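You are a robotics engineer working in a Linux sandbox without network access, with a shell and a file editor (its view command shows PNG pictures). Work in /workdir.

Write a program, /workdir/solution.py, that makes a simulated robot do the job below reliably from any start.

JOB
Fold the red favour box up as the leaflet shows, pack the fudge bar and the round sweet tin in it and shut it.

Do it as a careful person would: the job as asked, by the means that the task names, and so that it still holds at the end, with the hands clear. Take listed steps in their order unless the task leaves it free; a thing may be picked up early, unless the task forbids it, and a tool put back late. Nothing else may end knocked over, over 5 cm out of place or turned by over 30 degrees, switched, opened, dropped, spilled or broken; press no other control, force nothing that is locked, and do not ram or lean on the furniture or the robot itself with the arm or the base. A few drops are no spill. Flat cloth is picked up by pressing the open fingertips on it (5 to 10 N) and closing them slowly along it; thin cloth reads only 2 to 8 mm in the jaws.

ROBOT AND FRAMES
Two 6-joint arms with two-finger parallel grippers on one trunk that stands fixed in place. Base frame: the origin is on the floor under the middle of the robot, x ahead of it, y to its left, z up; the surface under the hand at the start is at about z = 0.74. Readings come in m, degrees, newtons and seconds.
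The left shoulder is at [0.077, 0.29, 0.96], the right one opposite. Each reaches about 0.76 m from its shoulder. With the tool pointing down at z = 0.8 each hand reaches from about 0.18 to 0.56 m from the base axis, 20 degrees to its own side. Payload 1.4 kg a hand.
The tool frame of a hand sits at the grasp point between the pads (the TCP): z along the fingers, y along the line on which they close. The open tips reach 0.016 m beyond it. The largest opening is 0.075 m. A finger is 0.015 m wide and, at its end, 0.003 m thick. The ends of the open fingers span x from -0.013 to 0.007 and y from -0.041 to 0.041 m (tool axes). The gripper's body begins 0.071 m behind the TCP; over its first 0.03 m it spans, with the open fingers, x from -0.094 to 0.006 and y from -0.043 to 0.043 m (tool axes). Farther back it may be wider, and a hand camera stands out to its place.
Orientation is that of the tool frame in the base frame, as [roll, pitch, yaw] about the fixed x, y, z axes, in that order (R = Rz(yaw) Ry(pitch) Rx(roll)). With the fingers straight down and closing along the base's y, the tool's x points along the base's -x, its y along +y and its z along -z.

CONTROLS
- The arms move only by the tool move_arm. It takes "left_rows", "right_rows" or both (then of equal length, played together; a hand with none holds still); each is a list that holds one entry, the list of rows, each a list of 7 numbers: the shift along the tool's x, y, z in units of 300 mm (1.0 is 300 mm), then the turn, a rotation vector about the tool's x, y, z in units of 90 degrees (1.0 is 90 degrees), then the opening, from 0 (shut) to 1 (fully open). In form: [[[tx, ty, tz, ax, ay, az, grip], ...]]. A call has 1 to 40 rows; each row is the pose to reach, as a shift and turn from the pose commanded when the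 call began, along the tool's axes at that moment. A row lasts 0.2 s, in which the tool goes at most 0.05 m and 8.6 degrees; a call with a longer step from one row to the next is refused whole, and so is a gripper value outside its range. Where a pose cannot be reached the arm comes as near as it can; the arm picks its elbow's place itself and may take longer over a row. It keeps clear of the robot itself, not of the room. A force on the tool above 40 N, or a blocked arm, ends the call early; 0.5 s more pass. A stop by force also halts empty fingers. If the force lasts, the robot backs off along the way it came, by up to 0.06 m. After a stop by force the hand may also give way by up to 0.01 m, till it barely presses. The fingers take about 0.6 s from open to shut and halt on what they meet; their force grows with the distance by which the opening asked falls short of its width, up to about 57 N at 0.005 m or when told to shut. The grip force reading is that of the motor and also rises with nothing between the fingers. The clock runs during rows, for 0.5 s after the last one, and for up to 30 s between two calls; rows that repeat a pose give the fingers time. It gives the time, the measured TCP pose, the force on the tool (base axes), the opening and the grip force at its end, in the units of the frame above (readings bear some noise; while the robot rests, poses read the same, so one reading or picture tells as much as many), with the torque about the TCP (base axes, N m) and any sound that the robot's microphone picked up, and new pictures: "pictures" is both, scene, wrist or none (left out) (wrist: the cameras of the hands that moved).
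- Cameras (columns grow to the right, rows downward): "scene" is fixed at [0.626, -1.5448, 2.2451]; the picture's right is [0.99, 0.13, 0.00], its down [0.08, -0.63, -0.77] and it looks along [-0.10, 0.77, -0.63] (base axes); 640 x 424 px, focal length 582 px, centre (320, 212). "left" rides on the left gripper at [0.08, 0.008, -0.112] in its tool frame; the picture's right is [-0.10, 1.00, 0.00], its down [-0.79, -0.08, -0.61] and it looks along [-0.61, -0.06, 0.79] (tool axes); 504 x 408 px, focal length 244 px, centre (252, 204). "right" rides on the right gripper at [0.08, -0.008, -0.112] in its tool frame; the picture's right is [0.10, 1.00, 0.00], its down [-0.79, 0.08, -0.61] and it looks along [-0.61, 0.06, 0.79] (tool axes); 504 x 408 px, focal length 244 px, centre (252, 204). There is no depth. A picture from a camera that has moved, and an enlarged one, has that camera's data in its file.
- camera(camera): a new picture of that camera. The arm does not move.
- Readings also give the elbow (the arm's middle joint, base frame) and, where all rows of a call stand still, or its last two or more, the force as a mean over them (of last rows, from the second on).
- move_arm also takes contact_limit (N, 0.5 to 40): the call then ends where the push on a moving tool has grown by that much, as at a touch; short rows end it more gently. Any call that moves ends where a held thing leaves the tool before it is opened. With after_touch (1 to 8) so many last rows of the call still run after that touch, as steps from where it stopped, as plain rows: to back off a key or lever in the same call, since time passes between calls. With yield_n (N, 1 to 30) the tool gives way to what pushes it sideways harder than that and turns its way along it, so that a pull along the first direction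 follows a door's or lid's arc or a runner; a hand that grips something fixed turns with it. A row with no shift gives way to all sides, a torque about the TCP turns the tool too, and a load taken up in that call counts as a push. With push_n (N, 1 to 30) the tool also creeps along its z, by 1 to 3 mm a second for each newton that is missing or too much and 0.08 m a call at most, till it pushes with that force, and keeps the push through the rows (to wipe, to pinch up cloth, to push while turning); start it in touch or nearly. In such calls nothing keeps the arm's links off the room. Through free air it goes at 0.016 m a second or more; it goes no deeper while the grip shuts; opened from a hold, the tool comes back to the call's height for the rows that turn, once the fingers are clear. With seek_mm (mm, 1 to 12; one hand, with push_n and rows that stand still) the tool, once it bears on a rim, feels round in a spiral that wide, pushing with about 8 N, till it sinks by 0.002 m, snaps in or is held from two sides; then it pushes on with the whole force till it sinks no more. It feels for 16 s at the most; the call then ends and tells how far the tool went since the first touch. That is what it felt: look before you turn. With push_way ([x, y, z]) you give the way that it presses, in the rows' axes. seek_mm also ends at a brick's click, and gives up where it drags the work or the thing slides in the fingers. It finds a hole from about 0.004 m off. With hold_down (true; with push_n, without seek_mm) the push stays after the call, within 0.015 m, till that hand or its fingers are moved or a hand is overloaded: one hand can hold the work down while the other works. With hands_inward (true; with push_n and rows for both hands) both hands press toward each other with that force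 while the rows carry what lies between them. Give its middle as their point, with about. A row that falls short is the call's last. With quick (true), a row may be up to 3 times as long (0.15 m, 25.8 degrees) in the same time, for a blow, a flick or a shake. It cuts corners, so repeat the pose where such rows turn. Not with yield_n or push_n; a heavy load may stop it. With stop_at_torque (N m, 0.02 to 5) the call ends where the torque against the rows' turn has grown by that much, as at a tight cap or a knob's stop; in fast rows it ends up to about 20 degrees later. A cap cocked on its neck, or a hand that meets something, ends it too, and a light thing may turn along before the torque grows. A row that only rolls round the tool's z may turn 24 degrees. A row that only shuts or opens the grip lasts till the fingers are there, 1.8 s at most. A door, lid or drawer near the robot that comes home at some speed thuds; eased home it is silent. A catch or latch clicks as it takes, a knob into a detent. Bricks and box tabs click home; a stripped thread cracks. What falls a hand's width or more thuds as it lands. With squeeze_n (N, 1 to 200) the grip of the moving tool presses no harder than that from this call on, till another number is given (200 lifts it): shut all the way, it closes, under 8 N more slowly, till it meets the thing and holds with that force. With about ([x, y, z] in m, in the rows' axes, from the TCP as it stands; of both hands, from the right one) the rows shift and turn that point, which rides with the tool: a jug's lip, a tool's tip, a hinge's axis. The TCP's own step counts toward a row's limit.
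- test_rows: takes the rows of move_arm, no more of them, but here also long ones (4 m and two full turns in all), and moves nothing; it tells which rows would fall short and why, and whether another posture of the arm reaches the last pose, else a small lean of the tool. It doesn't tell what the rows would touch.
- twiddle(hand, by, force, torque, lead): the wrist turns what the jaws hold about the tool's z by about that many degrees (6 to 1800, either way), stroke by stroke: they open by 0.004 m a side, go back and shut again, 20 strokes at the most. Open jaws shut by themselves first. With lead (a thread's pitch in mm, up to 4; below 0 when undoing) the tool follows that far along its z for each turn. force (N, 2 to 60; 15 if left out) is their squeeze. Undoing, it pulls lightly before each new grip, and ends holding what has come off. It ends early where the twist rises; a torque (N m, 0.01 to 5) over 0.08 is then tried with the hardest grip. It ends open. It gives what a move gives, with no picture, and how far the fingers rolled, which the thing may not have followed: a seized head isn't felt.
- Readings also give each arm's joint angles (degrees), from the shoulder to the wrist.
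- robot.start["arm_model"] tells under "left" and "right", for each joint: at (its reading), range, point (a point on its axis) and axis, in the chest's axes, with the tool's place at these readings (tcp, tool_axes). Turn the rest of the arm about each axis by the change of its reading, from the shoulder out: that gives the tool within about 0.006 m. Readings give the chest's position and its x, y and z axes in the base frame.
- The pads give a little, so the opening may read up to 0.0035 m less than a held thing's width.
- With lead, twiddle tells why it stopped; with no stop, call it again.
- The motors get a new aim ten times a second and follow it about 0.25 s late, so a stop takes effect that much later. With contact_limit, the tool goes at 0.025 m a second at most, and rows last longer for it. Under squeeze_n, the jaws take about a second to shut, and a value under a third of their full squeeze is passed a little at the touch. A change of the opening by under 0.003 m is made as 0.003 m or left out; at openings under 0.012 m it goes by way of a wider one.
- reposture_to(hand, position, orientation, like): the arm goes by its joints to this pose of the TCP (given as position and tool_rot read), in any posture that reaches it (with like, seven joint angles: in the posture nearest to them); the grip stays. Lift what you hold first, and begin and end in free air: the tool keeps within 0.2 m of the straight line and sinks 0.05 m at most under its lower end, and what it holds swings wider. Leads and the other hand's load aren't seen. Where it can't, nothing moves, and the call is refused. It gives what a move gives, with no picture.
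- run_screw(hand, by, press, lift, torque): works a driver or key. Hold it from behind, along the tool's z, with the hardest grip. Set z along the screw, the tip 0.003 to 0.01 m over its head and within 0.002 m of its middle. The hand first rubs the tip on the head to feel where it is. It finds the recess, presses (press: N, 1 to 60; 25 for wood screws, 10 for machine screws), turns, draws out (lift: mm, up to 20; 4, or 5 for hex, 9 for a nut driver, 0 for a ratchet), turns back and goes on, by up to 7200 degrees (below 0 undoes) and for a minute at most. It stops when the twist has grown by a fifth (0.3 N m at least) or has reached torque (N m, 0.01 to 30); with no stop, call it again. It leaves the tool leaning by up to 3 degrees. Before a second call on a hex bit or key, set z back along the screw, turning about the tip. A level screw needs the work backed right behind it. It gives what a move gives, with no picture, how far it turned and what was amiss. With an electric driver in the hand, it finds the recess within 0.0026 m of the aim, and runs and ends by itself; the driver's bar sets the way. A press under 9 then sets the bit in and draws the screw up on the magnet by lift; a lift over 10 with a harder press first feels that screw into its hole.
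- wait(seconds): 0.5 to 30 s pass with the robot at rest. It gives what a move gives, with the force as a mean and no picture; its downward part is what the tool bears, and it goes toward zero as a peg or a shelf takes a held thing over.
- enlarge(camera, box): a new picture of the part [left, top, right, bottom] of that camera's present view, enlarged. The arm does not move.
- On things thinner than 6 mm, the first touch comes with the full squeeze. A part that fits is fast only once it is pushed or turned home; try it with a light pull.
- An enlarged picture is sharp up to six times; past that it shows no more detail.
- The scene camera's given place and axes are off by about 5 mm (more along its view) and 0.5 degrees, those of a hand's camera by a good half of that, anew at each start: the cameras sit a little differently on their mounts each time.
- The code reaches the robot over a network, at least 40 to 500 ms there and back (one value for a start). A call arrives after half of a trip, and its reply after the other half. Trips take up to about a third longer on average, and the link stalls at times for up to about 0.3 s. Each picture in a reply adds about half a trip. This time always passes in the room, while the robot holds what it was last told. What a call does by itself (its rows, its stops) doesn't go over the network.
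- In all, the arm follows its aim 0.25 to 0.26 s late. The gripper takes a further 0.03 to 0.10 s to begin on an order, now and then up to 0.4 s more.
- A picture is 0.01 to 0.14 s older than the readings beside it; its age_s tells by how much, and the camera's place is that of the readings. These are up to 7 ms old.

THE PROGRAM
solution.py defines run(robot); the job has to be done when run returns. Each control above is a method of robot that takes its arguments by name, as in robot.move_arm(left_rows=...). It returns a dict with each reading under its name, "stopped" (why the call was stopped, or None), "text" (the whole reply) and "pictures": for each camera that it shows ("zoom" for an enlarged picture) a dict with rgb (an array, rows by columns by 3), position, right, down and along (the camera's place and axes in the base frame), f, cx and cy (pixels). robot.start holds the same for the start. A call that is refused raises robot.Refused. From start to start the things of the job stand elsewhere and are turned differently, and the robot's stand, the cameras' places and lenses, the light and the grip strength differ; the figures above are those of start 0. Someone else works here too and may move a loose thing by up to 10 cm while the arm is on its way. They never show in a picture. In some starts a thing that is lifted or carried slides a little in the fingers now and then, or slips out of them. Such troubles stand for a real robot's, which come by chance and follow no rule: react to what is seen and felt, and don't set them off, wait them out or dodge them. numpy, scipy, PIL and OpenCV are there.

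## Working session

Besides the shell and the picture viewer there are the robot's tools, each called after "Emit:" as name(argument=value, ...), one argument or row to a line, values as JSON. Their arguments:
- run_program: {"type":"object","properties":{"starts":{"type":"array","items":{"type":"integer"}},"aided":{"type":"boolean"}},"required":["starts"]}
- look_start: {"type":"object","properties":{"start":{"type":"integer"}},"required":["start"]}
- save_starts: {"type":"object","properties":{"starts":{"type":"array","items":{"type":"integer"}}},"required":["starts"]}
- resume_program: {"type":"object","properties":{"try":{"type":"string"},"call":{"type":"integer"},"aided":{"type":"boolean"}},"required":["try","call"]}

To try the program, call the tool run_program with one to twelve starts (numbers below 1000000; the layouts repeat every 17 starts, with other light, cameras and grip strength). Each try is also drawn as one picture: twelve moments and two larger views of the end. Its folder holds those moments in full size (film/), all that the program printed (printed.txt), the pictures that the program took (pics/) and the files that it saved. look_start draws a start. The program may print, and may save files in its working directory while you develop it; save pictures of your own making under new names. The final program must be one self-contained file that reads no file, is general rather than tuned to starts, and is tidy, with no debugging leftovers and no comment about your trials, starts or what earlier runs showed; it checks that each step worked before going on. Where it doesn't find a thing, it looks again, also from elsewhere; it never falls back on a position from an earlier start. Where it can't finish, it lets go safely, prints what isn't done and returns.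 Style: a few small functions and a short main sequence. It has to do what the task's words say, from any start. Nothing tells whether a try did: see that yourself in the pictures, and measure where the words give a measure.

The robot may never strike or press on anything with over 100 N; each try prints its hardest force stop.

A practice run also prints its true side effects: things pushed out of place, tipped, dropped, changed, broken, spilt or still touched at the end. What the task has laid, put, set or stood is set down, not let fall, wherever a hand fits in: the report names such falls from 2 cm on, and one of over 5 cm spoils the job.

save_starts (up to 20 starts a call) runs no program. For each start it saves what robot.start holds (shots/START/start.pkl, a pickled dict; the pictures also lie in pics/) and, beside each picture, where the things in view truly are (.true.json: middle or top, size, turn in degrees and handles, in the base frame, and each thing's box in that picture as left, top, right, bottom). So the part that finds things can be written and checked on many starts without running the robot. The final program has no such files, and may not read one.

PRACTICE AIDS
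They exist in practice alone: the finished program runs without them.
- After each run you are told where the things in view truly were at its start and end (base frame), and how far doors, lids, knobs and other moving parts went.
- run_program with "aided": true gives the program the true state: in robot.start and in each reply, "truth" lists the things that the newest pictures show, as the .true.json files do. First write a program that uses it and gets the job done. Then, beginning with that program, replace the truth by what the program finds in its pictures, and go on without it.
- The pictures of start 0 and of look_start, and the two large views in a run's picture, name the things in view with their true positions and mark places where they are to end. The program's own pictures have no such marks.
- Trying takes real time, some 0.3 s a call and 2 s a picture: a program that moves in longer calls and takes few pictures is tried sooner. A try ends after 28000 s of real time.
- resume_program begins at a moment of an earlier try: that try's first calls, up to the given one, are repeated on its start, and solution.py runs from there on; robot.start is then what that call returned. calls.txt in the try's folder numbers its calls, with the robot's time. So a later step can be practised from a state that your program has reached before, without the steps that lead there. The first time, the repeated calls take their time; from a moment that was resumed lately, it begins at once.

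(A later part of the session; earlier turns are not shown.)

View /workdir/pics/z.png

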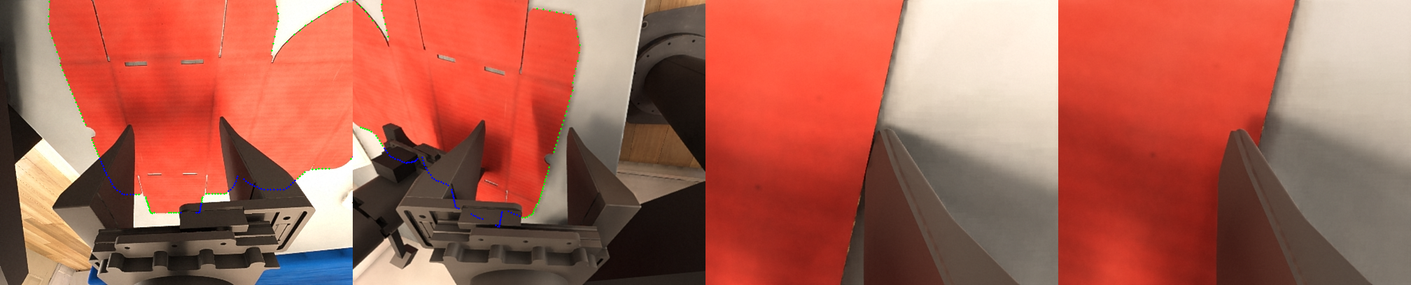

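```bash
cd /workdir/dev; python3 - <<'E'
s=open('e6.py').read()
s=s.replace("T=B@at([-0.07,0.02,0.003],tool([0.0,0,-1],[-1,0,0]),tip)","T=B@at([0.035,0.05,0.003],tool([0.3,-0.25,-1],[-1,0,0]),tip)")
s=s.replace("c.calib(L,'z0');","c.calib(L,'z0');b.grip[L]=0;")
s=s.replace("pt=[0,0.0375*","b.grip[R]=.4;pt=[0,0.015*").replace("at([0.07,-y,z]","at([0.035,-y,z]").replace("tool([0,0.4,-1],[1,0,0])","tool([0,0.3,-1],[1,0,0])").replace("0.124,0.12]","0.124,0.12,0.116]").replace("-18]","-22]")
open('e6.py','w').write(s)
E
cat lib0.py lib1.py e6.py > ../solution.py; python3 dry.py 13
```

```text
calls 34
```

Emit:
run_program(
  starts=[13],
  aided=true,
)

```text
start 13: the program crashed; ended at 7 s after 6 calls; force stops 0; side effects: favour is still touched; picture: runs/014_start13/film.png
truly, at the start (base frame, m): red favour box middle [0.354, 0.257, 0.741], turned -62.0 degrees; fudge bar middle [0.577, -0.054, 0.758], turned -26.0 degrees; red favour box inside top [0.358, 0.259, 0.743], turned -62.0 degrees; round sweet tin middle [0.629, 0.037, 0.759], turned -30.0 degrees; red favour box front wall middle [0.267, 0.211, 0.741], turned to 0.0 degrees (shut 90.0, open 0.0); red favour box left front ear middle [0.204, 0.33, 0.741], turned to -0.0 degrees (shut 90.0, open 0.0); red favour box left outer wall middle [0.288, 0.381, 0.741], turned to 0.0 degrees (shut 90.0, open 0.0); red favour box back wall middle [0.442, 0.304, 0.741], turned to -0.0 degrees (shut 90.0, open 0.0); red favour box right front ear middle [0.332, 0.092, 0.741], turned to -0.0 degrees (shut 90.0, open 0.0); red favour box right outer wall middle [0.421, 0.133, 0.741], turned to 0.0 degrees (shut 90.0, open 0.0); red favour box left wall top middle [0.271, 0.413,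 0.741], turned to 0.0 degrees (shut 90.0, open 0.0); red favour box left back ear middle [0.377, 0.422, 0.741], turned to 0.0 degrees (shut 90.0, open 0.0); red favour box right wall top middle [0.438, 0.101, 0.741], turned to 0.0 degrees (shut 90.0, open 0.0); red favour box right back ear middle [0.504, 0.185, 0.741], turned to 0.0 degrees (shut 90.0, open 0.0); red favour box left inner wall middle [0.254, 0.444, 0.741], turned to 0.0 degrees (shut 90.0, open 0.0); red favour box right inner wall middle [0.455, 0.07, 0.741], turned to 0.0 degrees (shut 90.0, open 0.0)
truly, at the end (base frame, m): red favour box middle [0.354, 0.257, 0.741], turned -62.0 degrees; fudge bar middle [0.577, -0.054, 0.758], turned -26.0 degrees; red favour box inside top [0.358, 0.259, 0.743], turned -62.0 degrees; round sweet tin middle [0.629, 0.037, 0.759], turned -30.0 degrees; red favour box back wall middle [0.442, 0.304, 0.741], turned to 0.0 degrees (shut 90.0, open 0.0); red favour box right back ear middle [0.504, 0.185, 0.741], turned to 0.0 degrees (shut 90.0, open 0.0); red favour box right outer wall middle [0.421, 0.133, 0.741], turned to 0.0 degrees (shut 90.0, open 0.0); red favour box lid middle [0.527, 0.35, 0.742], turned to -0.0 degrees (shut 90.0, open 0.0); red favour box front wall middle [0.267, 0.211, 0.742], turned to -0.0 degrees (shut 90.0, open 0.0); red favour box right wall top middle [0.438, 0.101, 0.742], turned to -0.0 degrees (shut 90.0, open 0.0); red favour box left back ear middle [0.377, 0.422, 0.742], turned to 0.0 degrees (shut 90.0, open 0.0); red favour box right lid wing middle [0.586, 0.244, 0.742], turned to 0.0 degrees (shut 90.0, open 0.0); red favour box left outer wall middle [0.288, 0.381, 0.742], turned to 0.0 degrees (shut 90.0,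 open 0.0); red favour box right front ear middle [0.332, 0.092, 0.742], turned to 0.0 degrees (shut 90.0, open 0.0); red favour box right inner wall middle [0.455, 0.07, 0.742], turned to -0.0 degrees (shut 90.0, open 0.0); red favour box left lid wing middle [0.471, 0.458, 0.742], turned to -0.0 degrees (shut 90.0, open 0.0)
truly, parts that move: red favour box front wall turns from 90 (shut) to 0 (open) degrees: 0 at the start, 0 to 0 on the way, -0 at the end; red favour box left front ear turns from 90 (shut) to 0 (open) degrees: -0 at the start, -0 to -0 on the way, -0 at the end; red favour box left outer wall turns from 90 (shut) to 0 (open) degrees: 0 at the start, 0 to 0 on the way, 0 at the end; red favour box back wall turns from 90 (shut) to 0 (open) degrees: -0 at the start, -0 to -0 on the way, 0 at the end; red favour box right front ear turns from 90 (shut) to 0 (open) degrees: -0 at the start, -0 to -0 on the way, 0 at the end; red favour box right outer wall turns from 90 (shut) to 0 (open) degrees: 0 at the start, 0 to 0 on the way, 0 at the end; red favour box left wall top turns from 90 (shut) to 0 (open) degrees: 0 at the start, 0 to 0 on the way, 0 at the end; red favour box left back ear turns from 90 (shut) to 0 (open) degrees: 0 at the start, 0 to 0 on the way, 0 at the end
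Traceback (most recent call last):
  File "solution.py", line 184, in run
    b.repose(R,P(0.14,0.06));c.calib(R,'z1');dz=c.touch(R,P(0.14,0),pt);c.show(R,pt,dz)
    ~~~~~~~~^^^^^^^^^^^^^^^^
  File "solution.py", line 37, in repose
    s.take(s.robot.reposture_to(hand=h,position=T[:3,3].tolist(),orientation=Rot.from_matrix(T[:3,:3]).as_euler('xyz',degrees=True).tolist()))
           ~~~~~~~~~~~~~~~~~~~~^^^^^^^^^^^^^^^^^^^^^^^^^^^^^^^^^^^^^^^^^^^^^^^^^^^^^^^^^^^^^^^^^^^^^^^^^^^^^^^^^^^^^^^^^^^^^^^^^^^^^^^^^^^^^^
Refused: it found no way there; nothing moved
```

```bash
cd /workdir; dev/last.sh 4 0.7
```

```text
/workdir/runs/014_start13
calib left 98 0.07 [-2.6 -0.5 -0.5  0.4  1.7  2.9]
4 0.0006351291469947062 tip [33.9 46.9  3.6] l m-c -2 0 0 F -1 -2 1 [354 257 1 -62 0] 
5 hold tip [32.8 46.2  0.4] l m-c 1 -5 10 F 1 2 22 [354 257 1 -62 0] 
```

```bash
cd /workdir/dev; cat > e7.py <<'E'
def row(A,T,g):
    D=inv(A)@T;return [*map(float,D[:3,3]/0.3),*map(float,Rot.from_matrix(D[:3,:3]).as_rotvec(degrees=True)/90),float(g)]
def run(robot):
    import pickle
    b=Bot(robot);rng=np.random.default_rng(int(robot.start['left_position'][1]*1e4))
    park={'left':pose([0.32,0.32,.95],rot('y',180)),'right':pose([0.32,-0.3,.95],rot('y',180))}
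    for h in park: b.repose(h,park[h])
    def ok(h,T):
        q=joints(h,T);return abs(q[3])<84 and abs(q[4])<80 and abs(q[5])<112 and q[6]>8 and q[2]<170
    def rnd(h,p):
        for i in range(60):
            a=rng.uniform(0,6.3);T=pose(p,tool(np.r_[rng.normal(0,.55,2),-1],[np.cos(a),np.sin(a),0]))
            if ok(h,T):return T
    out=[]
    while len(out)<330:
        p=np.array([rng.uniform(.25,.45),rng.uniform(-.05,.2),rng.uniform(.77,.9)]);g=rng.choice([0,0,1.],2)
        if len(out)<270:
            A=rnd('left',p);Z=rnd('right',p+rng.normal(0,.06,3))
            if A is None or Z is None or Z[2,3]<.76: continue
            Y=pose([0,-.26,0])@Z
        else:
            A=park['left'];Z=rnd('right',[.1,rng.uniform(-.15,.05),rng.uniform(.77,.88)])
            if Z is None: continue
            Y=pose([.2,0,0])@Z
        if not ok('right',Y):continue
        r=robot.test_rows(left_rows=[[row(park['left'],A,g[0])]*2],right_rows=[[row(park['right'],Y,g[1]),row(park['right'],Z,g[1])]])
        out.append((A,Y,Z,g,r['text']))
        if len(out)%40==0:print(r['text'][:400])
    pickle.dump(out,open('probe.pkl','wb'))
    run6(robot)
E
python3 - <<'E'
s=open('e6.py').read().replace('def run(','def run6(')
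s=s.replace("b.repose(R,P(0.14,0.06))","b.repose(R,pose([0.3,-.1,.9],P(0,0)[:3,:3]));b.go(R,P(0.14,0.06))")
open('e6b.py','w').write(s)
E
cat lib0.py lib1.py e6b.py e7.py > ../solution.py
```

```text
(no output)
```

Emit:
run_program(
  starts=[13],
  aided=true,
)

```text
start 13: the program ran to its end; ended at 130 s after 358 calls; force stops 0; side effects: favour is still touched; picture: runs/015_start13/film.png
truly, at the start (base frame, m): red favour box middle [0.354, 0.257, 0.741], turned -62.0 degrees; fudge bar middle [0.577, -0.054, 0.758], turned -26.0 degrees; red favour box inside top [0.358, 0.259, 0.743], turned -62.0 degrees; round sweet tin middle [0.629, 0.037, 0.759], turned -30.0 degrees; red favour box front wall middle [0.267, 0.211, 0.741], turned to 0.0 degrees (shut 90.0, open 0.0); red favour box left front ear middle [0.204, 0.33, 0.741], turned to -0.0 degrees (shut 90.0, open 0.0); red favour box left outer wall middle [0.288, 0.381, 0.741], turned to 0.0 degrees (shut 90.0, open 0.0); red favour box back wall middle [0.442, 0.304, 0.741], turned to -0.0 degrees (shut 90.0, open 0.0); red favour box right front ear middle [0.332, 0.092, 0.741], turned to -0.0 degrees (shut 90.0, open 0.0); red favour box right outer wall middle [0.421, 0.133, 0.741], turned to 0.0 degrees (shut 90.0, open 0.0); red favour box left wall top middle [0.271, 0.413, 0.741], turned to 0.0 degrees (shut 90.0, open 0.0); red favour box left back ear middle [0.377, 0.422, 0.741], turned to 0.0 degrees (shut 90.0, open 0.0); red favour box right wall top middle [0.438, 0.101, 0.741], turned to 0.0 degrees (shut 90.0, open 0.0); red favour box right back ear middle [0.504, 0.185, 0.741], turned to 0.0 degrees (shut 90.0, open 0.0); red favour box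 left inner wall middle [0.254, 0.444, 0.741], turned to 0.0 degrees (shut 90.0, open 0.0); red favour box right inner wall middle [0.455, 0.07, 0.741], turned to 0.0 degrees (shut 90.0, open 0.0)
truly, at the end (base frame, m): red favour box middle [0.354, 0.257, 0.741], turned -62.0 degrees; fudge bar middle [0.577, -0.054, 0.758], turned -26.0 degrees; red favour box inside top [0.358, 0.259, 0.743], turned -62.0 degrees; round sweet tin middle [0.629, 0.037, 0.759], turned -30.0 degrees; red favour box back wall middle [0.442, 0.304, 0.741], turned to 0.0 degrees (shut 90.0, open 0.0); red favour box right front ear middle [0.332, 0.092, 0.742], turned to 0.0 degrees (shut 90.0, open 0.0); red favour box front wall middle [0.267, 0.21, 0.742], turned to -0.0 degrees (shut 90.0, open 0.0); red favour box right back ear middle [0.504, 0.185, 0.741], turned to 0.0 degrees (shut 90.0, open 0.0); red favour box right outer wall middle [0.421, 0.133, 0.741], turned to 0.0 degrees (shut 90.0, open 0.0); red favour box lid middle [0.527, 0.35, 0.742], turned to -0.0 degrees (shut 90.0, open 0.0); red favour box right wall top middle [0.438, 0.101, 0.742], turned to -0.0 degrees (shut 90.0, open 0.0); red favour box left back ear middle [0.377, 0.422, 0.742], turned to 0.0 degrees (shut 90.0, open 0.0); red favour box right lid wing middle [0.586, 0.244, 0.741], turned to 0.0 degrees (shut 90.0, open 0.0); red favour box left outer wall middle [0.288, 0.381, 0.742], turned to 0.0 degrees (shut 90.0, open 0.0); red favour box right inner wall middle [0.455, 0.07, 0.742], turned to -0.0 degrees (shut 90.0, open 0.0); red favour box left lid wing middle [0.471, 0.458, 0.742], turned to -0.0 degrees (shut 90.0, open 0.0)
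truly, parts that move: red favour box front wall turns from 90 (shut) to 0 (open) degrees: 0 at the start, 0 to 0 on the way, -0 at the end; red favour box left front ear turns from 90 (shut) to 0 (open) degrees: -0 at the start, -0 to -0 on the way, -0 at the end; red favour box left outer wall turns from 90 (shut) to 0 (open) degrees: 0 at the start, 0 to 0 on the way, 0 at the end; red favour box back wall turns from 90 (shut) to 0 (open) degrees: -0 at the start, -0 to -0 on the way, 0 at the end; red favour box right front ear turns from 90 (shut) to 0 (open) degrees: -0 at the start, -0 to -0 on the way, 0 at the end; red favour box right outer wall turns from 90 (shut) to 0 (open) degrees: 0 at the start, 0 to 0 on the way, 0 at the end; red favour box left wall top turns from 90 (shut) to 0 (open) degrees: 0 at the start, 0 to 0 on the way, 0 at the end; red favour box left back ear turns from 90 (shut) to 0 (open) degrees: 0 at the start, 0 to 0 on the way, 0 at the end
```

```bash
cd /workdir; W=330 dev/last.sh 4 0.7
```

```text
/workdir/runs/015_start13
right hand would fall short: row 2 (row 2: the arm would meet the other arm; short by 0.138 m and 0.0 degrees; another posture of the arm reaches the last pose)
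right hand would fall short: row 1, 2 (row 1: the arm would meet the robot's body; short by 0.03 m and 8.0 degrees; no clear posture reaches the last pose from here; it does with the tool turned by [-12.0, 24.0, 13.0] degrees about the base axes)
right hand would fall short: row 2 (row 2: the arm would meet the other arm; short by 0.126 m and 0.0 degrees; another posture of the arm reaches the last pose)
right hand would fall short: row 2 (row 2: the arm would meet the other arm; short by 0.089 m and 0.0 degrees; another posture of the arm reaches the last pose)
left hand would fall short: row 1 (row 1: the arm would meet the other arm; short by 0.019 m and 9.0 degrees; another posture of the arm reaches the last pose)
right hand would fall short: row 1 (row 1: the arm would meet the other arm; short by 0.014 m and 4.0 degrees; another posture of the arm reaches the last pose)
right hand would fall short: row 2 (row 2: the arm would meet the other arm; short by 0.007 m and 0.0 degrees; another posture of the arm reaches the last pose)
right hand would fall short: row 2 (row 2: the arm would meet the robot's body; short by 0.101 m and 0.0 degrees; no clear posture reaches the last pose from here)
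right hand would fall short: row 2 (row 2: the arm would meet the robot's body; short by 0.044 m and 0.0 degrees; no clear posture reaches the last pose from here)
calib left 98 0.05 [-2.5 -0.7 -0.6  0.3  1.6  2.7]
4 0.000523563244159142 tip [34.1 46.7  3.5] l m-c -2 0 0 F 0 3 3 [354 257 1 -62 0] 
5 hold tip [32.8 46.2  0.2] l m-c 1 -5 10 F 1 3 24 [354 257 1 -62 0] 
  NOTE 7 right hand out of reach, approached as far as the arm can: row 8 (row 8: the arm would meet the robot's body; short by 0.038 m and 0.0 degrees)
calib right 96 0.07 [  6.4 -10.1  -2.6  -3.6  -0.7   2.5]
  NOTE 9 right hand out of reach, approached as far as the arm can: row 1 (row 1: the arm would meet the robot's body; short by 0.011 m and 1.0 degrees)
  NOTE 10 right hand out of reach, approached as far as the arm can: row 1 (row 1: the arm would meet the robot's body; short by 0.03 m and 0.0 degrees)
10 0.0468261236105777 tip [  71.8 -152.8   46.8] r m-c 38 -9 0 F 1 0 1 [354 257 1 -62 0] 
11 0.136 tip [  72.1 -143.6   50.3] r m-c 37 -9 -1 F 2 -3 1 [354 257 1 -62 0] 
12 0.132 tip [  72.9 -139.1   44.3] r m-c 36 -7 -1 F 2 -3 0 [354 257 1 -62 0] 
13 0.128 tip [  72.4 -134.1   44.4] r m-c 36 -6 0 F 3 -3 0 [354 257 1 -62 0] 
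14 0.124 tip [  71.7 -129.8   44.6] r m-c 35 -6 0 F 2 -4 0 [354 257 1 -62 0] 
15 0.12 tip [  72.3 -126.7   43.8] r m-c 36 -6 -1 F 3 -3 0 [354 257 1 -62 0] 
16 0.116 tip [  71.2 -121.7   45.2] r m-c 35 -5 0 F 3 -3 1 [354 257 1 -62 0] 
18 5 tip [  70.1 -120.4   52.3] r m-c 35 -6 -5 F -3 3 -1 [354 257 1 -62 0] 
19 10 tip [  70.4 -120.2   56.5] r m-c 35 -6 -7 F 0 0 -1 [354 257 1 -62 0] 
21 20 tip [  70.3 -119.2   65.4] r m-c 35 -7 -6 F -1 1 -2 [354 257 1 -62 0] 
22 30 tip [  69.9 -115.    77.4] r m-c 33 -5 0 F 4 -3 0 [354 257 1 -62 0] 
23 45 tip [  70.  -106.4   90.9] r m-c 33 -5 0 F 3 -4 0 [354 257 1 -62 0] 
24 60 tip [ 71.2 -97.7 100.9] r m-c 34 -6 0 F 4 -5 1 [354 257 1 -62 0] 
25 off tip [  70.5 -151.5   55.9] r m-c 37 -10 -7 F -3 2 0 [354 257 1 -62 0] 
26 low tip [  71.7 -151.8   43.1] r m-c 37 -9 -2 F 2 -2 0 [354 257 1 -62 0] 
```

```bash
cd /workdir/dev; cat > colfit.py <<'E'
from cal2 import *
import re
out=pickle.load(open('/workdir/runs/015_start13/probe.pkl','rb'))
arm=[];body=[];free=[]
for A,Y,Z,g,t in out:
    m=re.fullmatch(r"right hand would fall short: row 2 \(row 2: the arm would meet the (other arm|robot's body); short by ([\d.]+) m and 0.0 degrees.*",t)
    if m:
        d=Y[:3,3]-Z[:3,3];T=pose(d/np.linalg.norm(d)*float(m[2]))@Z
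        (arm if m[1]=='other arm' else body).append((A,T,g))
    elif 'short' not in t: free.append((A,Z,g))
print(len(arm),len(body),len(free),[t for *_,t in out if 'short' not in t][0])
def fr(h,T):
    F,T=frames(h,joints(h,T));return [F[2][0],F[3][0],F[4][0],T]
# frame, a, b, radius (mm)
C=[(0,[-60,0,40],[-60,0,245],38),(1,[-45,0,10],[-45,0,74],30),(1,[-85,0,74],[-40,0,74],30),(2,[0,0,-10],[0,0,80],34),
   (3,[-5,-30,-78],[-5,30,-78],18),(3,[-82,-25,-78],[-82,25,-78],20),(3,[80,0,-112],[-20,0,-112],14),(3,[82,0,-114],[82,0,-115],20),
   (3,[0,2,12],[-5,12,-50],8),(3,[-5,2,8],[-85,12,-52],8),(3,[-5,-2,8],[-85,-12,-52],8),(3,[0,-2,12],[-5,-12,-50],8)]
t=np.linspace(0,1,9)[:,None]
def pack(D): return [np.array([fr(h,d[i]) for d in D]) for i,h in enumerate(('left','right'))],np.array([d[2] for d in D])
def balls(x,F,g):
    x=x.reshape(-1,7);P=[]
    for k,((f,*_),v) in enumerate(zip(C,x)):
        p=(v[:3]*(1-t)+v[3:6]*t)[None]+(np.sign(C[k][1][1])*37.5*g[:,None,None]*np.array([0,1,0]) if k>=8 else 0*g[:,None,None])
        P.append(np.einsum('nij,nkj->nki',F[:,f,:3,:3],p)+F[:,f,None,:3,3]*1000)
    return np.concatenate(P,1),np.repeat(x[:,6],9)
def dist(x,D):
    (FL,FR),g=D;a,r=balls(x,FL,g[:,0]);b,_=balls(x,FR,g[:,1])
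    d=(np.sqrt(np.maximum(0,(a*a).sum(2)[:,:,None]+(b*b).sum(2)[:,None]-2*a@b.transpose(0,2,1)))-r[:,None]-r).reshape(len(a),-1);k=d.argmin(1)
    return d.min(1),k//len(r)//9,k%len(r)//9
def bd(x,y,D):
    b,r=balls(x,D[0][1],D[1][:,1]);d=np.hypot(np.maximum(b[...,0]-y[0],0),np.maximum(np.maximum(b[...,2]-y[1],y[2]-b[...,2]),0))-r;return d.min(1),d.argmin(1)//9
x0=np.array([[*a,*b,r] for f,a,b,r in C],float).ravel();y0=np.array([120,920,850.])
Da,Db,Df=pack(arm),pack(body),pack(free)
d,i,j=dist(x0,Da)
for k in range(len(C)):
    m=(i==k)|(j==k)
    if m.any():print(k,m.sum(),np.percentile(d[m],[10,50,90]).round())
f=lambda z:np.r_[dist(z[:-3],Da)[0],bd(z[:-3],z[-3:],Db)[0],np.minimum(dist(z[:-3],Df)[0],0),(z-np.r_[x0,y0])*.25]
r=least_squares(f,np.r_[x0,y0],loss='soft_l1',f_scale=4,max_nfev=30,diff_step=1e-3)
print(r.x[:-3].reshape(-1,7).round().astype(int),r.x[-3:]);print(np.percentile(dist(r.x[:-3],Da)[0],[0,5,25,75,95,100]).round(),np.percentile(bd(r.x[:-3],r.x[-3:],Db)[0],[0,5,25,75,95,100]).round(),np.bincount(bd(r.x[:-3],r.x[-3:],Db)[1]))
E
python3 colfit.py
```

```text
158 60 66 every row is in reach
0 18 [-12.   1.  15.]
1 16 [-10.  -3.  12.]
2 78 [-14.  -2.  16.]
3 31 [-39. -20.   5.]
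4 25 [-31. -19.   9.]
5 38 [-32. -15.  15.]
6 11 [-33. -23. -10.]
7 24 [-29. -14.   1.]
8 11 [-14.  -9.  18.]
9 18 [-23.  -8.  12.]
10 15 [-21. -14.   4.]
11 11 [-17.  -9.  23.]
[[ -68    4   42  -66    2  251   44]
 [ -54  -15  -10  -39   -1   78   23]
 [ -81   -2   76  -29  -10   81   28]
 [ -11  -26   -6    4   10   47  -24]
 [  19  -45  -99    1   80  -71    3]
 [ -87  -27 -107  -91   64  -69    3]
 [  78   -6 -118  -23   -3 -112  -49]
 [  76   -9 -100  104  -10 -133    1]
 [  11  -28   -6   -1   33  -57  -24]
 [   0    9    4  -93   33  -22    3]
 [  -6    0   20  -83  -12  -44    3]
 [   5  -19   26   -9    2  -59    3]] [205.7514 922.5192 845.1709]
[-19.  -8.  -1.   3.  12.  24.] [-28.  -3.  -3.  -3.  -1.   6.] [ 0  0  3  0  9 13  0  3  0  7 15 10]
```

```bash
cd /workdir/dev; python3 - <<'E'
s=open('colfit.py').read()
s=s.replace("    if m:\n","    g=np.ones(2)\n    if m:\n")
s=s[:s.index("d,i,j=dist(x0,Da)")]
s+='''
np.set_printoptions(precision=0)
for A,T,g in body[:22]:
    print(T[:3,3]*1e3,'cam',(T@[.08,0,-.112,1])[:3]*1e3,'tips',min((T@[0,y,.016,1])[0] for y in(-.04,.04)).round(3),'W',(T@[-.044,0,-.166,1])[:3]*1e3,joints('right',T)[:6])
d,i,j=dist(x0,Da)
for k in range(len(C)):
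    m=(i==k)|(j==k)
    if m.any():print(k,m.sum(),np.percentile(d[m],[10,50,90]).round())
'''
open('colfit2.py','w').write(s)
E
python3 colfit2.py
```

```text
158 60 66 every row is in reach
[ 203. -320.  823.] cam [ 144. -315.  947.] tips 0.194 W [ 273. -292.  977.] [  2.   5. 142.  43.   7.  -6.]
[ 238. -223.  866.] cam [ 148. -294.  943.] tips 0.228 W [ 260. -297. 1019.] [  1. -11. 145.  38. -30. -12.]
[192.  26. 793.] cam [128. -45. 892.] tips 0.174 W [244. -12. 952.] [ 57.  27. 120.  19. -14.  34.]
[203.   6. 860.] cam [273. -68. 952.] tips 0.168 W [ 212.   24. 1030.] [ 65.  24. 103.  54. -13. -62.]
[216. -97. 826.] cam [ 215. -182.  934.] tips 0.176 W [224. -62. 994.] [ 55.  14. 126.  39.  -3. -31.]
[199. -80. 776.] cam [204.  -2. 888.] tips 0.164 W [297. -95. 916.] [ 41.  37. 116.  53. -11.  91.]
[268. -27. 796.] cam [275. -92. 917.] tips 0.235 W [218.  26. 952.] [ 64.  33. 109.  37.  12. -49.]
[194. -51. 778.] cam [105. -27. 881.] tips 0.186 W [219.  29. 928.] [ 64.  41. 102.  56.  16.  51.]
[198. -84. 866.] cam [152. -79. 996.] tips 0.168 W [ 244. -178. 1002.] [ 33.  -3. 143.  31. -23.  79.]
[ 248. -135.  786.] cam [ 153. -182.  874.] tips 0.229 W [162. -52. 910.] [ 68.  26. 136.  18.  41.  -3.]
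[ 134. -122.  866.] cam [ 187. -236.  923.] tips 0.091 W [ 190. -149. 1026.] [ 49. -10. 142.  44. -33. -53.]
[201. -22. 866.] cam [274. -79. 967.] tips 0.169 W [ 201.   14. 1034.] [ 66.  22. 105.  59.  -9. -67.]
[187.   8. 844.] cam [105. -37. 946.] tips 0.174 W [ 217.   -2. 1013.] [ 62.  19. 115.  37.  -1.  41.]
[218. -99. 804.] cam [ 321. -146.  882.] tips 0.191 W [245. -81. 973.] [ 50.  20. 124.  49. -18. -99.]
[ 196. -114.  823.] cam [174. -58. 947.] tips 0.17 W [ 290. -124.  966.] [ 37.  24. 121.  55.  -8.  70.]
[207. -62. 789.] cam [106. -81. 880.] tips 0.197 W [203. -28. 957.] [ 62.  22. 124.  31.  16.  40.]
[ 244. -139.  838.] cam [ 268. -141.  973.] tips 0.205 W [239. -11. 952.] [ 58.  37. 105.  69.  15. -41.]
[240. -88. 803.] cam [ 328. -142.  894.] tips 0.217 W [233. -89. 974.] [ 51.  14. 131.  36. -13. -99.]
[200. -27. 877.] cam [ 233. -132.  960.] tips 0.17 W [ 155.  -56. 1040.] [ 69.  -2. 134.  26.  -2. -55.]
[264.  41. 805.] cam [196. -69. 853.] tips 0.245 W [152.  30. 934.] [ 75.  28. 128. -10.  34. -22.]
[254. -50. 775.] cam [182.  35. 856.] tips 0.242 W [303.  35. 917.] [54. 55. 80. 76. 18. 76.]
[170. -16. 862.] cam [ 124. -128.  927.] tips 0.16 W [ 257. -133.  952.] [ 40.  11. 146.  -5. -51.  38.]
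0 16 [-9.  0. 15.]
1 11 [-8. -2. 14.]
2 65 [-14.  -3.   7.]
3 35 [-37. -19.   5.]
4 22 [-32. -19.  -5.]
5 34 [-33. -21.  -1.]
6 9 [-33. -23. -14.]
7 21 [-31. -14.   4.]
8 19 [-16.  -6.   9.]
9 27 [-22.  -3.   5.]
10 23 [-20.  -8.   6.]
11 16 [-18. -12.   1.]
```

```bash
cd /workdir; ls; ls dev runs
```

```text
dev
pics
runs
shots
solution.py
start0
dev:
cal.py
cal2.py
calres.pkl
colfit.py
colfit2.py
dry.py
e1.py
e2.py
e3.py
e4.py
e5.py
e6.py
e6b.py
e7.py
kin.py
last.sh
lay.py
lib0.py
lib1.py
rect.py
util.py

runs:
002_start4
003_start5
004_start5
005_start4
006_start14
007_start14
008_start9
009_start9
010_start9
011_start11
011_start14
011_start7
012_start13
013_start13
014_start13
015_start13
```

```bash
cd /workdir/dev; cat lib0.py; echo ------------; cat lib1.py
```

```text
import numpy as np, json
from PIL import Image
from scipy.spatial.transform import Rotation as Rot
np.set_printoptions(precision=4,suppress=True,linewidth=200)
def pose(p,R=np.eye(3)):
    T=np.eye(4);T[:3,:3]=R;T[:3,3]=p;return T
def rot(ax,deg): return Rot.from_euler(ax,deg,degrees=True).as_matrix()
inv=np.linalg.inv
def tool(z,x):
    z=np.array(z,float);z/=np.linalg.norm(z);x=np.array(x,float);x-=z*(x@z);x/=np.linalg.norm(x)
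    return np.stack([x,np.cross(z,x),z],1)
def diff(A,B):
    return np.r_[(A[:3,3]-B[:3,3])*1000,Rot.from_matrix(A[:3,:3]@B[:3,:3].T).as_rotvec(degrees=True)].round(1)
class Bot:
    def __init__(s,robot):
        s.robot=robot;s.r=robot.start;s.n=0
        s.cmd={h:s.meas(h) for h in('left','right')}
        s.grip={h:min(1,s.r[h+'_gripper_width']/0.075) for h in s.cmd}
        s.T={}
        s.take(robot.start); s.n=0
    def take(s,r):
        s.n+=1
        if 'left_position' in r or 'right_position' in r: s.r={**s.r,**r}
        for x in r.get('truth',[]): s.T[x['name'].replace('red favour box ','')]=x
        s.last=r
        for l in r.get('text','').split('\n'):
            if s.n>1 and not l.startswith(('clock','left_','right_','chest')) and not any(k in l for k in('joints allow','as was asked','its own','taken')) and l: print('  NOTE',s.n,l[:200])
        return r
    def meas(s,h): return pose(s.r[h+'_position'],rot('xyz',s.r[h+'_tool_rot']))
    def box(s):
        b=s.T['red favour box'];return pose([*b['centre'][:2],0.74],rot('z',b['yaw']))
    def angles(s):
        t=s.last.get('truth',[])
        b=s.T['red favour box']
        return f"[{b['centre'][0]*1000:.0f} {b['centre'][1]*1000:.0f} {b['centre'][2]*1000-740:.0f} {b['yaw']:.0f} {b['tilt']}] "+' '.join(''.join(w[0] for w in x['name'].split()[3:])+f":{x['now']:.0f}" for x in sorted(t,key=lambda x:x['name']) if abs(x.get('now',0))>0.6)
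    def repose(s,h,T):
        s.take(s.robot.reposture_to(hand=h,position=T[:3,3].tolist(),orientation=Rot.from_matrix(T[:3,:3]).as_euler('xyz',degrees=True).tolist()))
        s.cmd[h]=T.copy()
    def path(s,h,Ts,grip=None,step=0.04,**kw):
        P=[];A=s.cmd[h]
        for B in Ts:
            rv=Rot.from_matrix(A[:3,:3].T@B[:3,:3]).as_rotvec()
            n=max(1,int(np.ceil(max(np.linalg.norm(B[:3,3]-A[:3,3])/step,np.degrees(np.linalg.norm(rv))/8))))
            for i in range(1,n+1): P.append(pose(A[:3,3]+(B[:3,3]-A[:3,3])*i/n,A[:3,:3]@Rot.from_rotvec(rv*i/n).as_matrix()))
            A=B
        if grip is not None: s.grip[h]=grip
        for k in range(0,len(P),40):
            I=inv(s.cmd[h]);rows=[]
            for T in P[k:k+40]:
                D=I@T;rows.append([*map(float,D[:3,3]/0.3),*map(float,Rot.from_matrix(D[:3,:3]).as_rotvec(degrees=True)/90),float(s.grip[h])])
            r=s.take(s.robot.move_arm(**{h+'_rows':[rows]},**kw))
            s.cmd[h]=T
            if not r['stopped']: builtins.print(json.dumps([s.n,h,joints(h,T)[:6].tolist(),joints(h,s.meas(h))[:6].tolist(),r[h+'_ft_force'],r[h+'_torque']]),file=open('dat.txt','a'))
            if r['stopped']:
                print('STOP',r['stopped'][:70]) if 'as was asked' not in r['stopped'] else 0; s.cmd[h]=s.meas(h); break
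        return r
    def go(s,h,T,**kw): return s.path(h,[T],**kw)
    def show(s,h,tag=''):
        Rb=s.box()[:3,:3];print(s.n,tag,h[0],'m-c',*(diff(s.meas(h),s.cmd[h])[:3]@Rb).round().astype(int),'F',*(s.r[h+'_ft_force']@Rb).round().astype(int),s.angles(),*[l for l in s.last.get('text','').split('\n') if 'sound' in l or 'click' in l])
    def zoom(s,X,half,name,cam='scene'):
        p=s.scene if hasattr(s,'scene') else s.robot.start['pictures']['scene']
        d=np.array(X)-p['position'];z=d@p['along'];u=p['cx']+p['f']*(d@p['right'])/z;v=p['cy']+p['f']*(d@p['down'])/z;w=p['f']*half/z
        r=s.take(s.robot.enlarge(camera=cam,box=[int(max(0,u-w*1.5)),int(max(0,v-w)),int(min(640,u+w*1.5)),int(min(424,v+w))]))
        Image.fromarray(r['pictures']['zoom']['rgb']).save(name+'.png')
_log=open('log.txt','w')
import builtins
def print(*a): builtins.print(*a,file=_log,flush=True)
def at(p,R,pt): return pose(np.array(p)-R@np.array(pt),R)
def touch(b,h,T,depth=0.02,press=0.003):
    b.go(h,pose([0,0,-depth])@T,contact_limit=4)
    C=T.copy();C[2,3]=b.meas(h)[2,3];b.cmd[h]=C
    b.go(h,pose([0,0,-press])@C)
    return b.cmd[h][2,3]-T[2,3]
def joints(h,T):
    W=(T@[-0.044,0,-0.1663,1])[:3]-[0.06,0.3 if h=='left' else -0.3,0.96]
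    az=np.degrees(np.arctan2(W[1],W[0]))
    phi,b,c=Rot.from_matrix(rot('z',-az)@T[:3,:3]).as_euler('YXZ',degrees=True)
    phi=(phi+30)%360-30
    r=np.hypot(*W[:2])-0.02-0.074*np.sin(np.radians(phi));z=W[2]-0.074*np.cos(np.radians(phi))
    d=np.hypot(r,z);L1,L2=0.264,0.25224
    e=np.arccos(np.clip((d*d-L1*L1-L2*L2)/(2*L1*L2),-1,1))
    q2=np.degrees(np.arctan2(r,z)-np.arctan2(L2*np.sin(e),L1+L2*np.cos(e)));q4=np.degrees(e)+13.76
    return np.array([az,q2,q4,phi-q2-q4,b,c,(L1+L2-d)*1000])

def tipzoom(b,h,name,pt,w=45):
    sg=1 if h=='left' else -1
    d=np.array(pt)-[0.08,0.008*sg,-0.112];z=d@[-0.61,-0.06*sg,0.79]
    u=252+244*(d@[-0.1*sg,1,0])/z;v=204+244*(d@[-0.79,-0.08*sg,-0.61])/z
    r=b.take(b.robot.enlarge(camera=h,box=[int(u-w*1.2),int(v-w),int(u+w*1.2),int(v+w)]))
    Image.fromarray(r['pictures']['zoom']['rgb']).save(name+'.png')
def snap(b,cam,name):
    b.take(b.robot.camera(camera=cam));Image.fromarray(b.last['pictures'][cam]['rgb']).save(name+'.png')
------------
import cv2
from scipy.optimize import least_squares
from scipy.ndimage import map_coordinates
half=[(12,-131.3),(106,-131.3),(107,-129.2),(142.6,-126.7),(167.4,-113),(167.4,-74),(167.4,-68),(174.6,-68),(175,-63.7),(243.5,-60.6),(243.5,60.6),(175,63.7),(174.6,68),(167.4,68),(167.4,113),(142.6,126.7),(107,129.2),(107,136.2),(115,140),(124,146.6),(136,160.2),(153,188.6),(153,235),(97,254.6),(92.5,261),(92.5,298),(91,306.6),(85.6,314.2),(78.8,318.4),(71,320)]
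O=np.array(half+[(-x,y) for x,y in half[::-1]])/1000
P=[];N=[]
for a,b in zip(O,np.roll(O,-1,0)):
    L=np.linalg.norm(b-a);n=int(L/0.006)
    if L<0.0095: continue
    for i in range(n):
        p=a+(b-a)*(i+.5)/n
        if abs(p[0])>.24 and .02<abs(p[1])<.05 or (abs(p[0])<.012 and p[1]<0): continue
        P.append([*p,0.0028]);N.append([(b-a)[1]/L,-(b-a)[0]/L,0])
P=np.array(P);N=np.array(N)
def red(rgb):
    f=rgb.astype(np.float32);R,G,Bl=f[...,0],f[...,1],f[...,2]
    return (R-G-np.maximum(G-Bl,0))/(R+G+20)
def fit(pic,B):
    C=pose(pic['position'],np.stack([pic['right'],pic['down'],pic['along']],1));C[:3,:3]=Rot.from_matrix(C[:3,:3]).as_matrix()
    s=red(pic['rgb']);lin=pic['rgb'][...,0].astype(np.float32)-pic['rgb'][...,1]
    def pr(x,Q):
        M=inv(C@pose(x[:3],Rot.from_rotvec(x[3:]).as_matrix()))@B;X=Q@M[:3,:3].T+M[:3,3]
        return X[:,:2]/np.maximum(X[:,2:],.01)*pic['f']+[pic['cx']-.5,pic['cy']-.5]
    x=np.zeros(6)
    sm=cv2.GaussianBlur(np.where(s>.2,1,np.where(pic['rgb'][...,1]>115,-1,0)).astype(np.float32),(0,0),3)
    def score(x):
        u=pr(x,np.r_[P-N*.004,P+N*.004]);v=map_coordinates(sm,[u[:,1],u[:,0]],order=0);return v[:len(P)].sum()-v[len(P):].sum()
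    rng=np.random.default_rng(0)
    for k in (1,.5,.25): x=max([x]+list(x+k*rng.normal(size=(300,6))*[.006,.006,.006,.03,.03,.03]),key=score)
    for w in [12,8,5,3,3]:
        u=pr(x,P);n=pr(x,P+np.cross(N,[0,0,1])*1e-3)-u;n=np.stack([n[:,1],-n[:,0]],1);n/=np.linalg.norm(n,axis=1,keepdims=True)
        n*=np.sign(((pr(x,P+N*1e-3)-u)*n).sum(1))[:,None]
        t=np.arange(-w-3,w+3.1,.5);U=u[:,None]+t[None,:,None]*n[:,None]
        g=lambda im:map_coordinates(im,[U[...,1],U[...,0]],order=1,cval=np.nan)
        S=g(s);Gr=g(pic['rgb'][...,1].astype(np.float32));Li=g(lin)
        ok=(S[:,:-12]>.22)&(S[:,12:]<.1)&(Gr[:,12:]>1.3*Gr[:,:-12])
        D=np.where(ok,Li[:,5:-7]-Li[:,7:-5],0);D=np.nan_to_num(D);k=D.argmax(1);v=D.max(1)>8
        Wt=np.clip(D,0,None)**2*(abs(np.arange(D.shape[1])-k[:,None])<=3);tt=(Wt*t[6:-6]).sum(1)/(Wt.sum(1)+1e-9)
        tg=(u+tt[:,None]*n)[v]
        r=least_squares(lambda x:np.r_[((pr(x,P[v])-tg)*n[v]).sum(1),x[:3]*w*5,x[3:]*w],x,loss='cauchy',f_scale=w/6);x=r.x
    im=pic['rgb'].copy()
    for q,o in zip(pr(x,P),v): cv2.circle(im,tuple(np.clip(q,-9,999).round().astype(int)),1,(0,255,0) if o else (0,0,255),-1)
    sd=np.sqrt(np.diag(inv(r.jac.T@r.jac)))*.5
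    return C,C@pose(x[:3],Rot.from_rotvec(x[3:]).as_matrix()),v.sum(),np.median(abs(r.fun)),sd,im
def frames(h,q):
    T=pose([0.06,0.3 if h=='left' else -0.3,0.96],rot('z',q[0]));F=[(T,2)]
    T=T@pose([.02,0,0],rot('y',q[1]));F.append((T,1))
    T=T@pose([0,0,.264],rot('y',q[2]));F.append((T,1))
    T=T@pose([-.06,0,.245],rot('y',q[3]));F.append((T,1))
    T=T@pose([0,0,.074],rot('x',q[4]));F.append((T,0))
    T=T@pose([0,0,0],rot('z',q[5]));F.append((T,2))
    return F,T@pose([.044,0,.1663])
def jac(h,q):
    F,T=frames(h,q)
    return np.array([np.r_[np.cross(A[:3,k],T[:3,3]-A[:3,3]),A[:3,k]] for A,k in F]).T

KP=np.array([400,400,400,22,15,15.]);DEAD=np.array([.25,.4,.4,.5,.45,.55])
class Ctl:
    def __init__(s,b): s.b=b;s.off={h:np.zeros(6) for h in b.cmd};s.ff={h:np.zeros(6) for h in b.cmd};s.des={}
    def true(s,h): return frames(h,joints(h,s.b.meas(h))[:6]+s.off[h])[1]
    def calib(s,h,name):
        b=s.b;pic=dict(b.take(b.robot.camera(camera=h))['pictures'][h])
        if not hasattr(b.robot,'call'): return
        D=s.true(h)@inv(b.meas(h));pic['position']=(D@[*pic['position'],1])[:3]
        for k in('right','down','along'):pic[k]=D[:3,:3]@pic[k]
        C,Ct,n,e,sd,im=fit(pic,b.box());Image.fromarray(im).save(name+'.png')
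        T=Ct@inv(C)@s.true(h);print('calib',h,n,round(e,2),diff(T,s.true(h)))
        s.off[h]=(joints(h,T)-joints(h,b.meas(h)))[:6]
    def path(s,h,Ts,F=(0,0,0),grip=None,**kw):
        b=s.b;q0=s.des.get(h,joints(h,b.meas(h))[:6]);out=[]
        for T in Ts:
            q=joints(h,T)[:6]-s.off[h]
            s.ff[h]=np.clip(s.ff[h]+4*(q-q0),-DEAD,DEAD);q0=q
            out.append(frames(h,q+s.ff[h]+np.degrees(jac(h,q)[:3].T@F/KP))[1])
        s.des[h]=q0
        return b.path(h,out,grip=grip,**kw)
    def touch(s,h,T,pt):
        b=s.b;s.path(h,[pose([0,0,z])@T for z in(0.025,.018,.012)])
        C=b.cmd[h].copy();b.go(h,pose([0,0,-0.03])@C,contact_limit=4)
        C[2,3]=b.meas(h)[2,3];b.cmd[h]=C
        return s.true(h)[2,3]-T[2,3] if hasattr(b.robot,'call') else 0
    def show(s,h,pt,tag): s.b.show(h,f'{tag} tip {((inv(s.b.box())@s.true(h)@[*pt,1])[:3]*1000).round(1)}')
```

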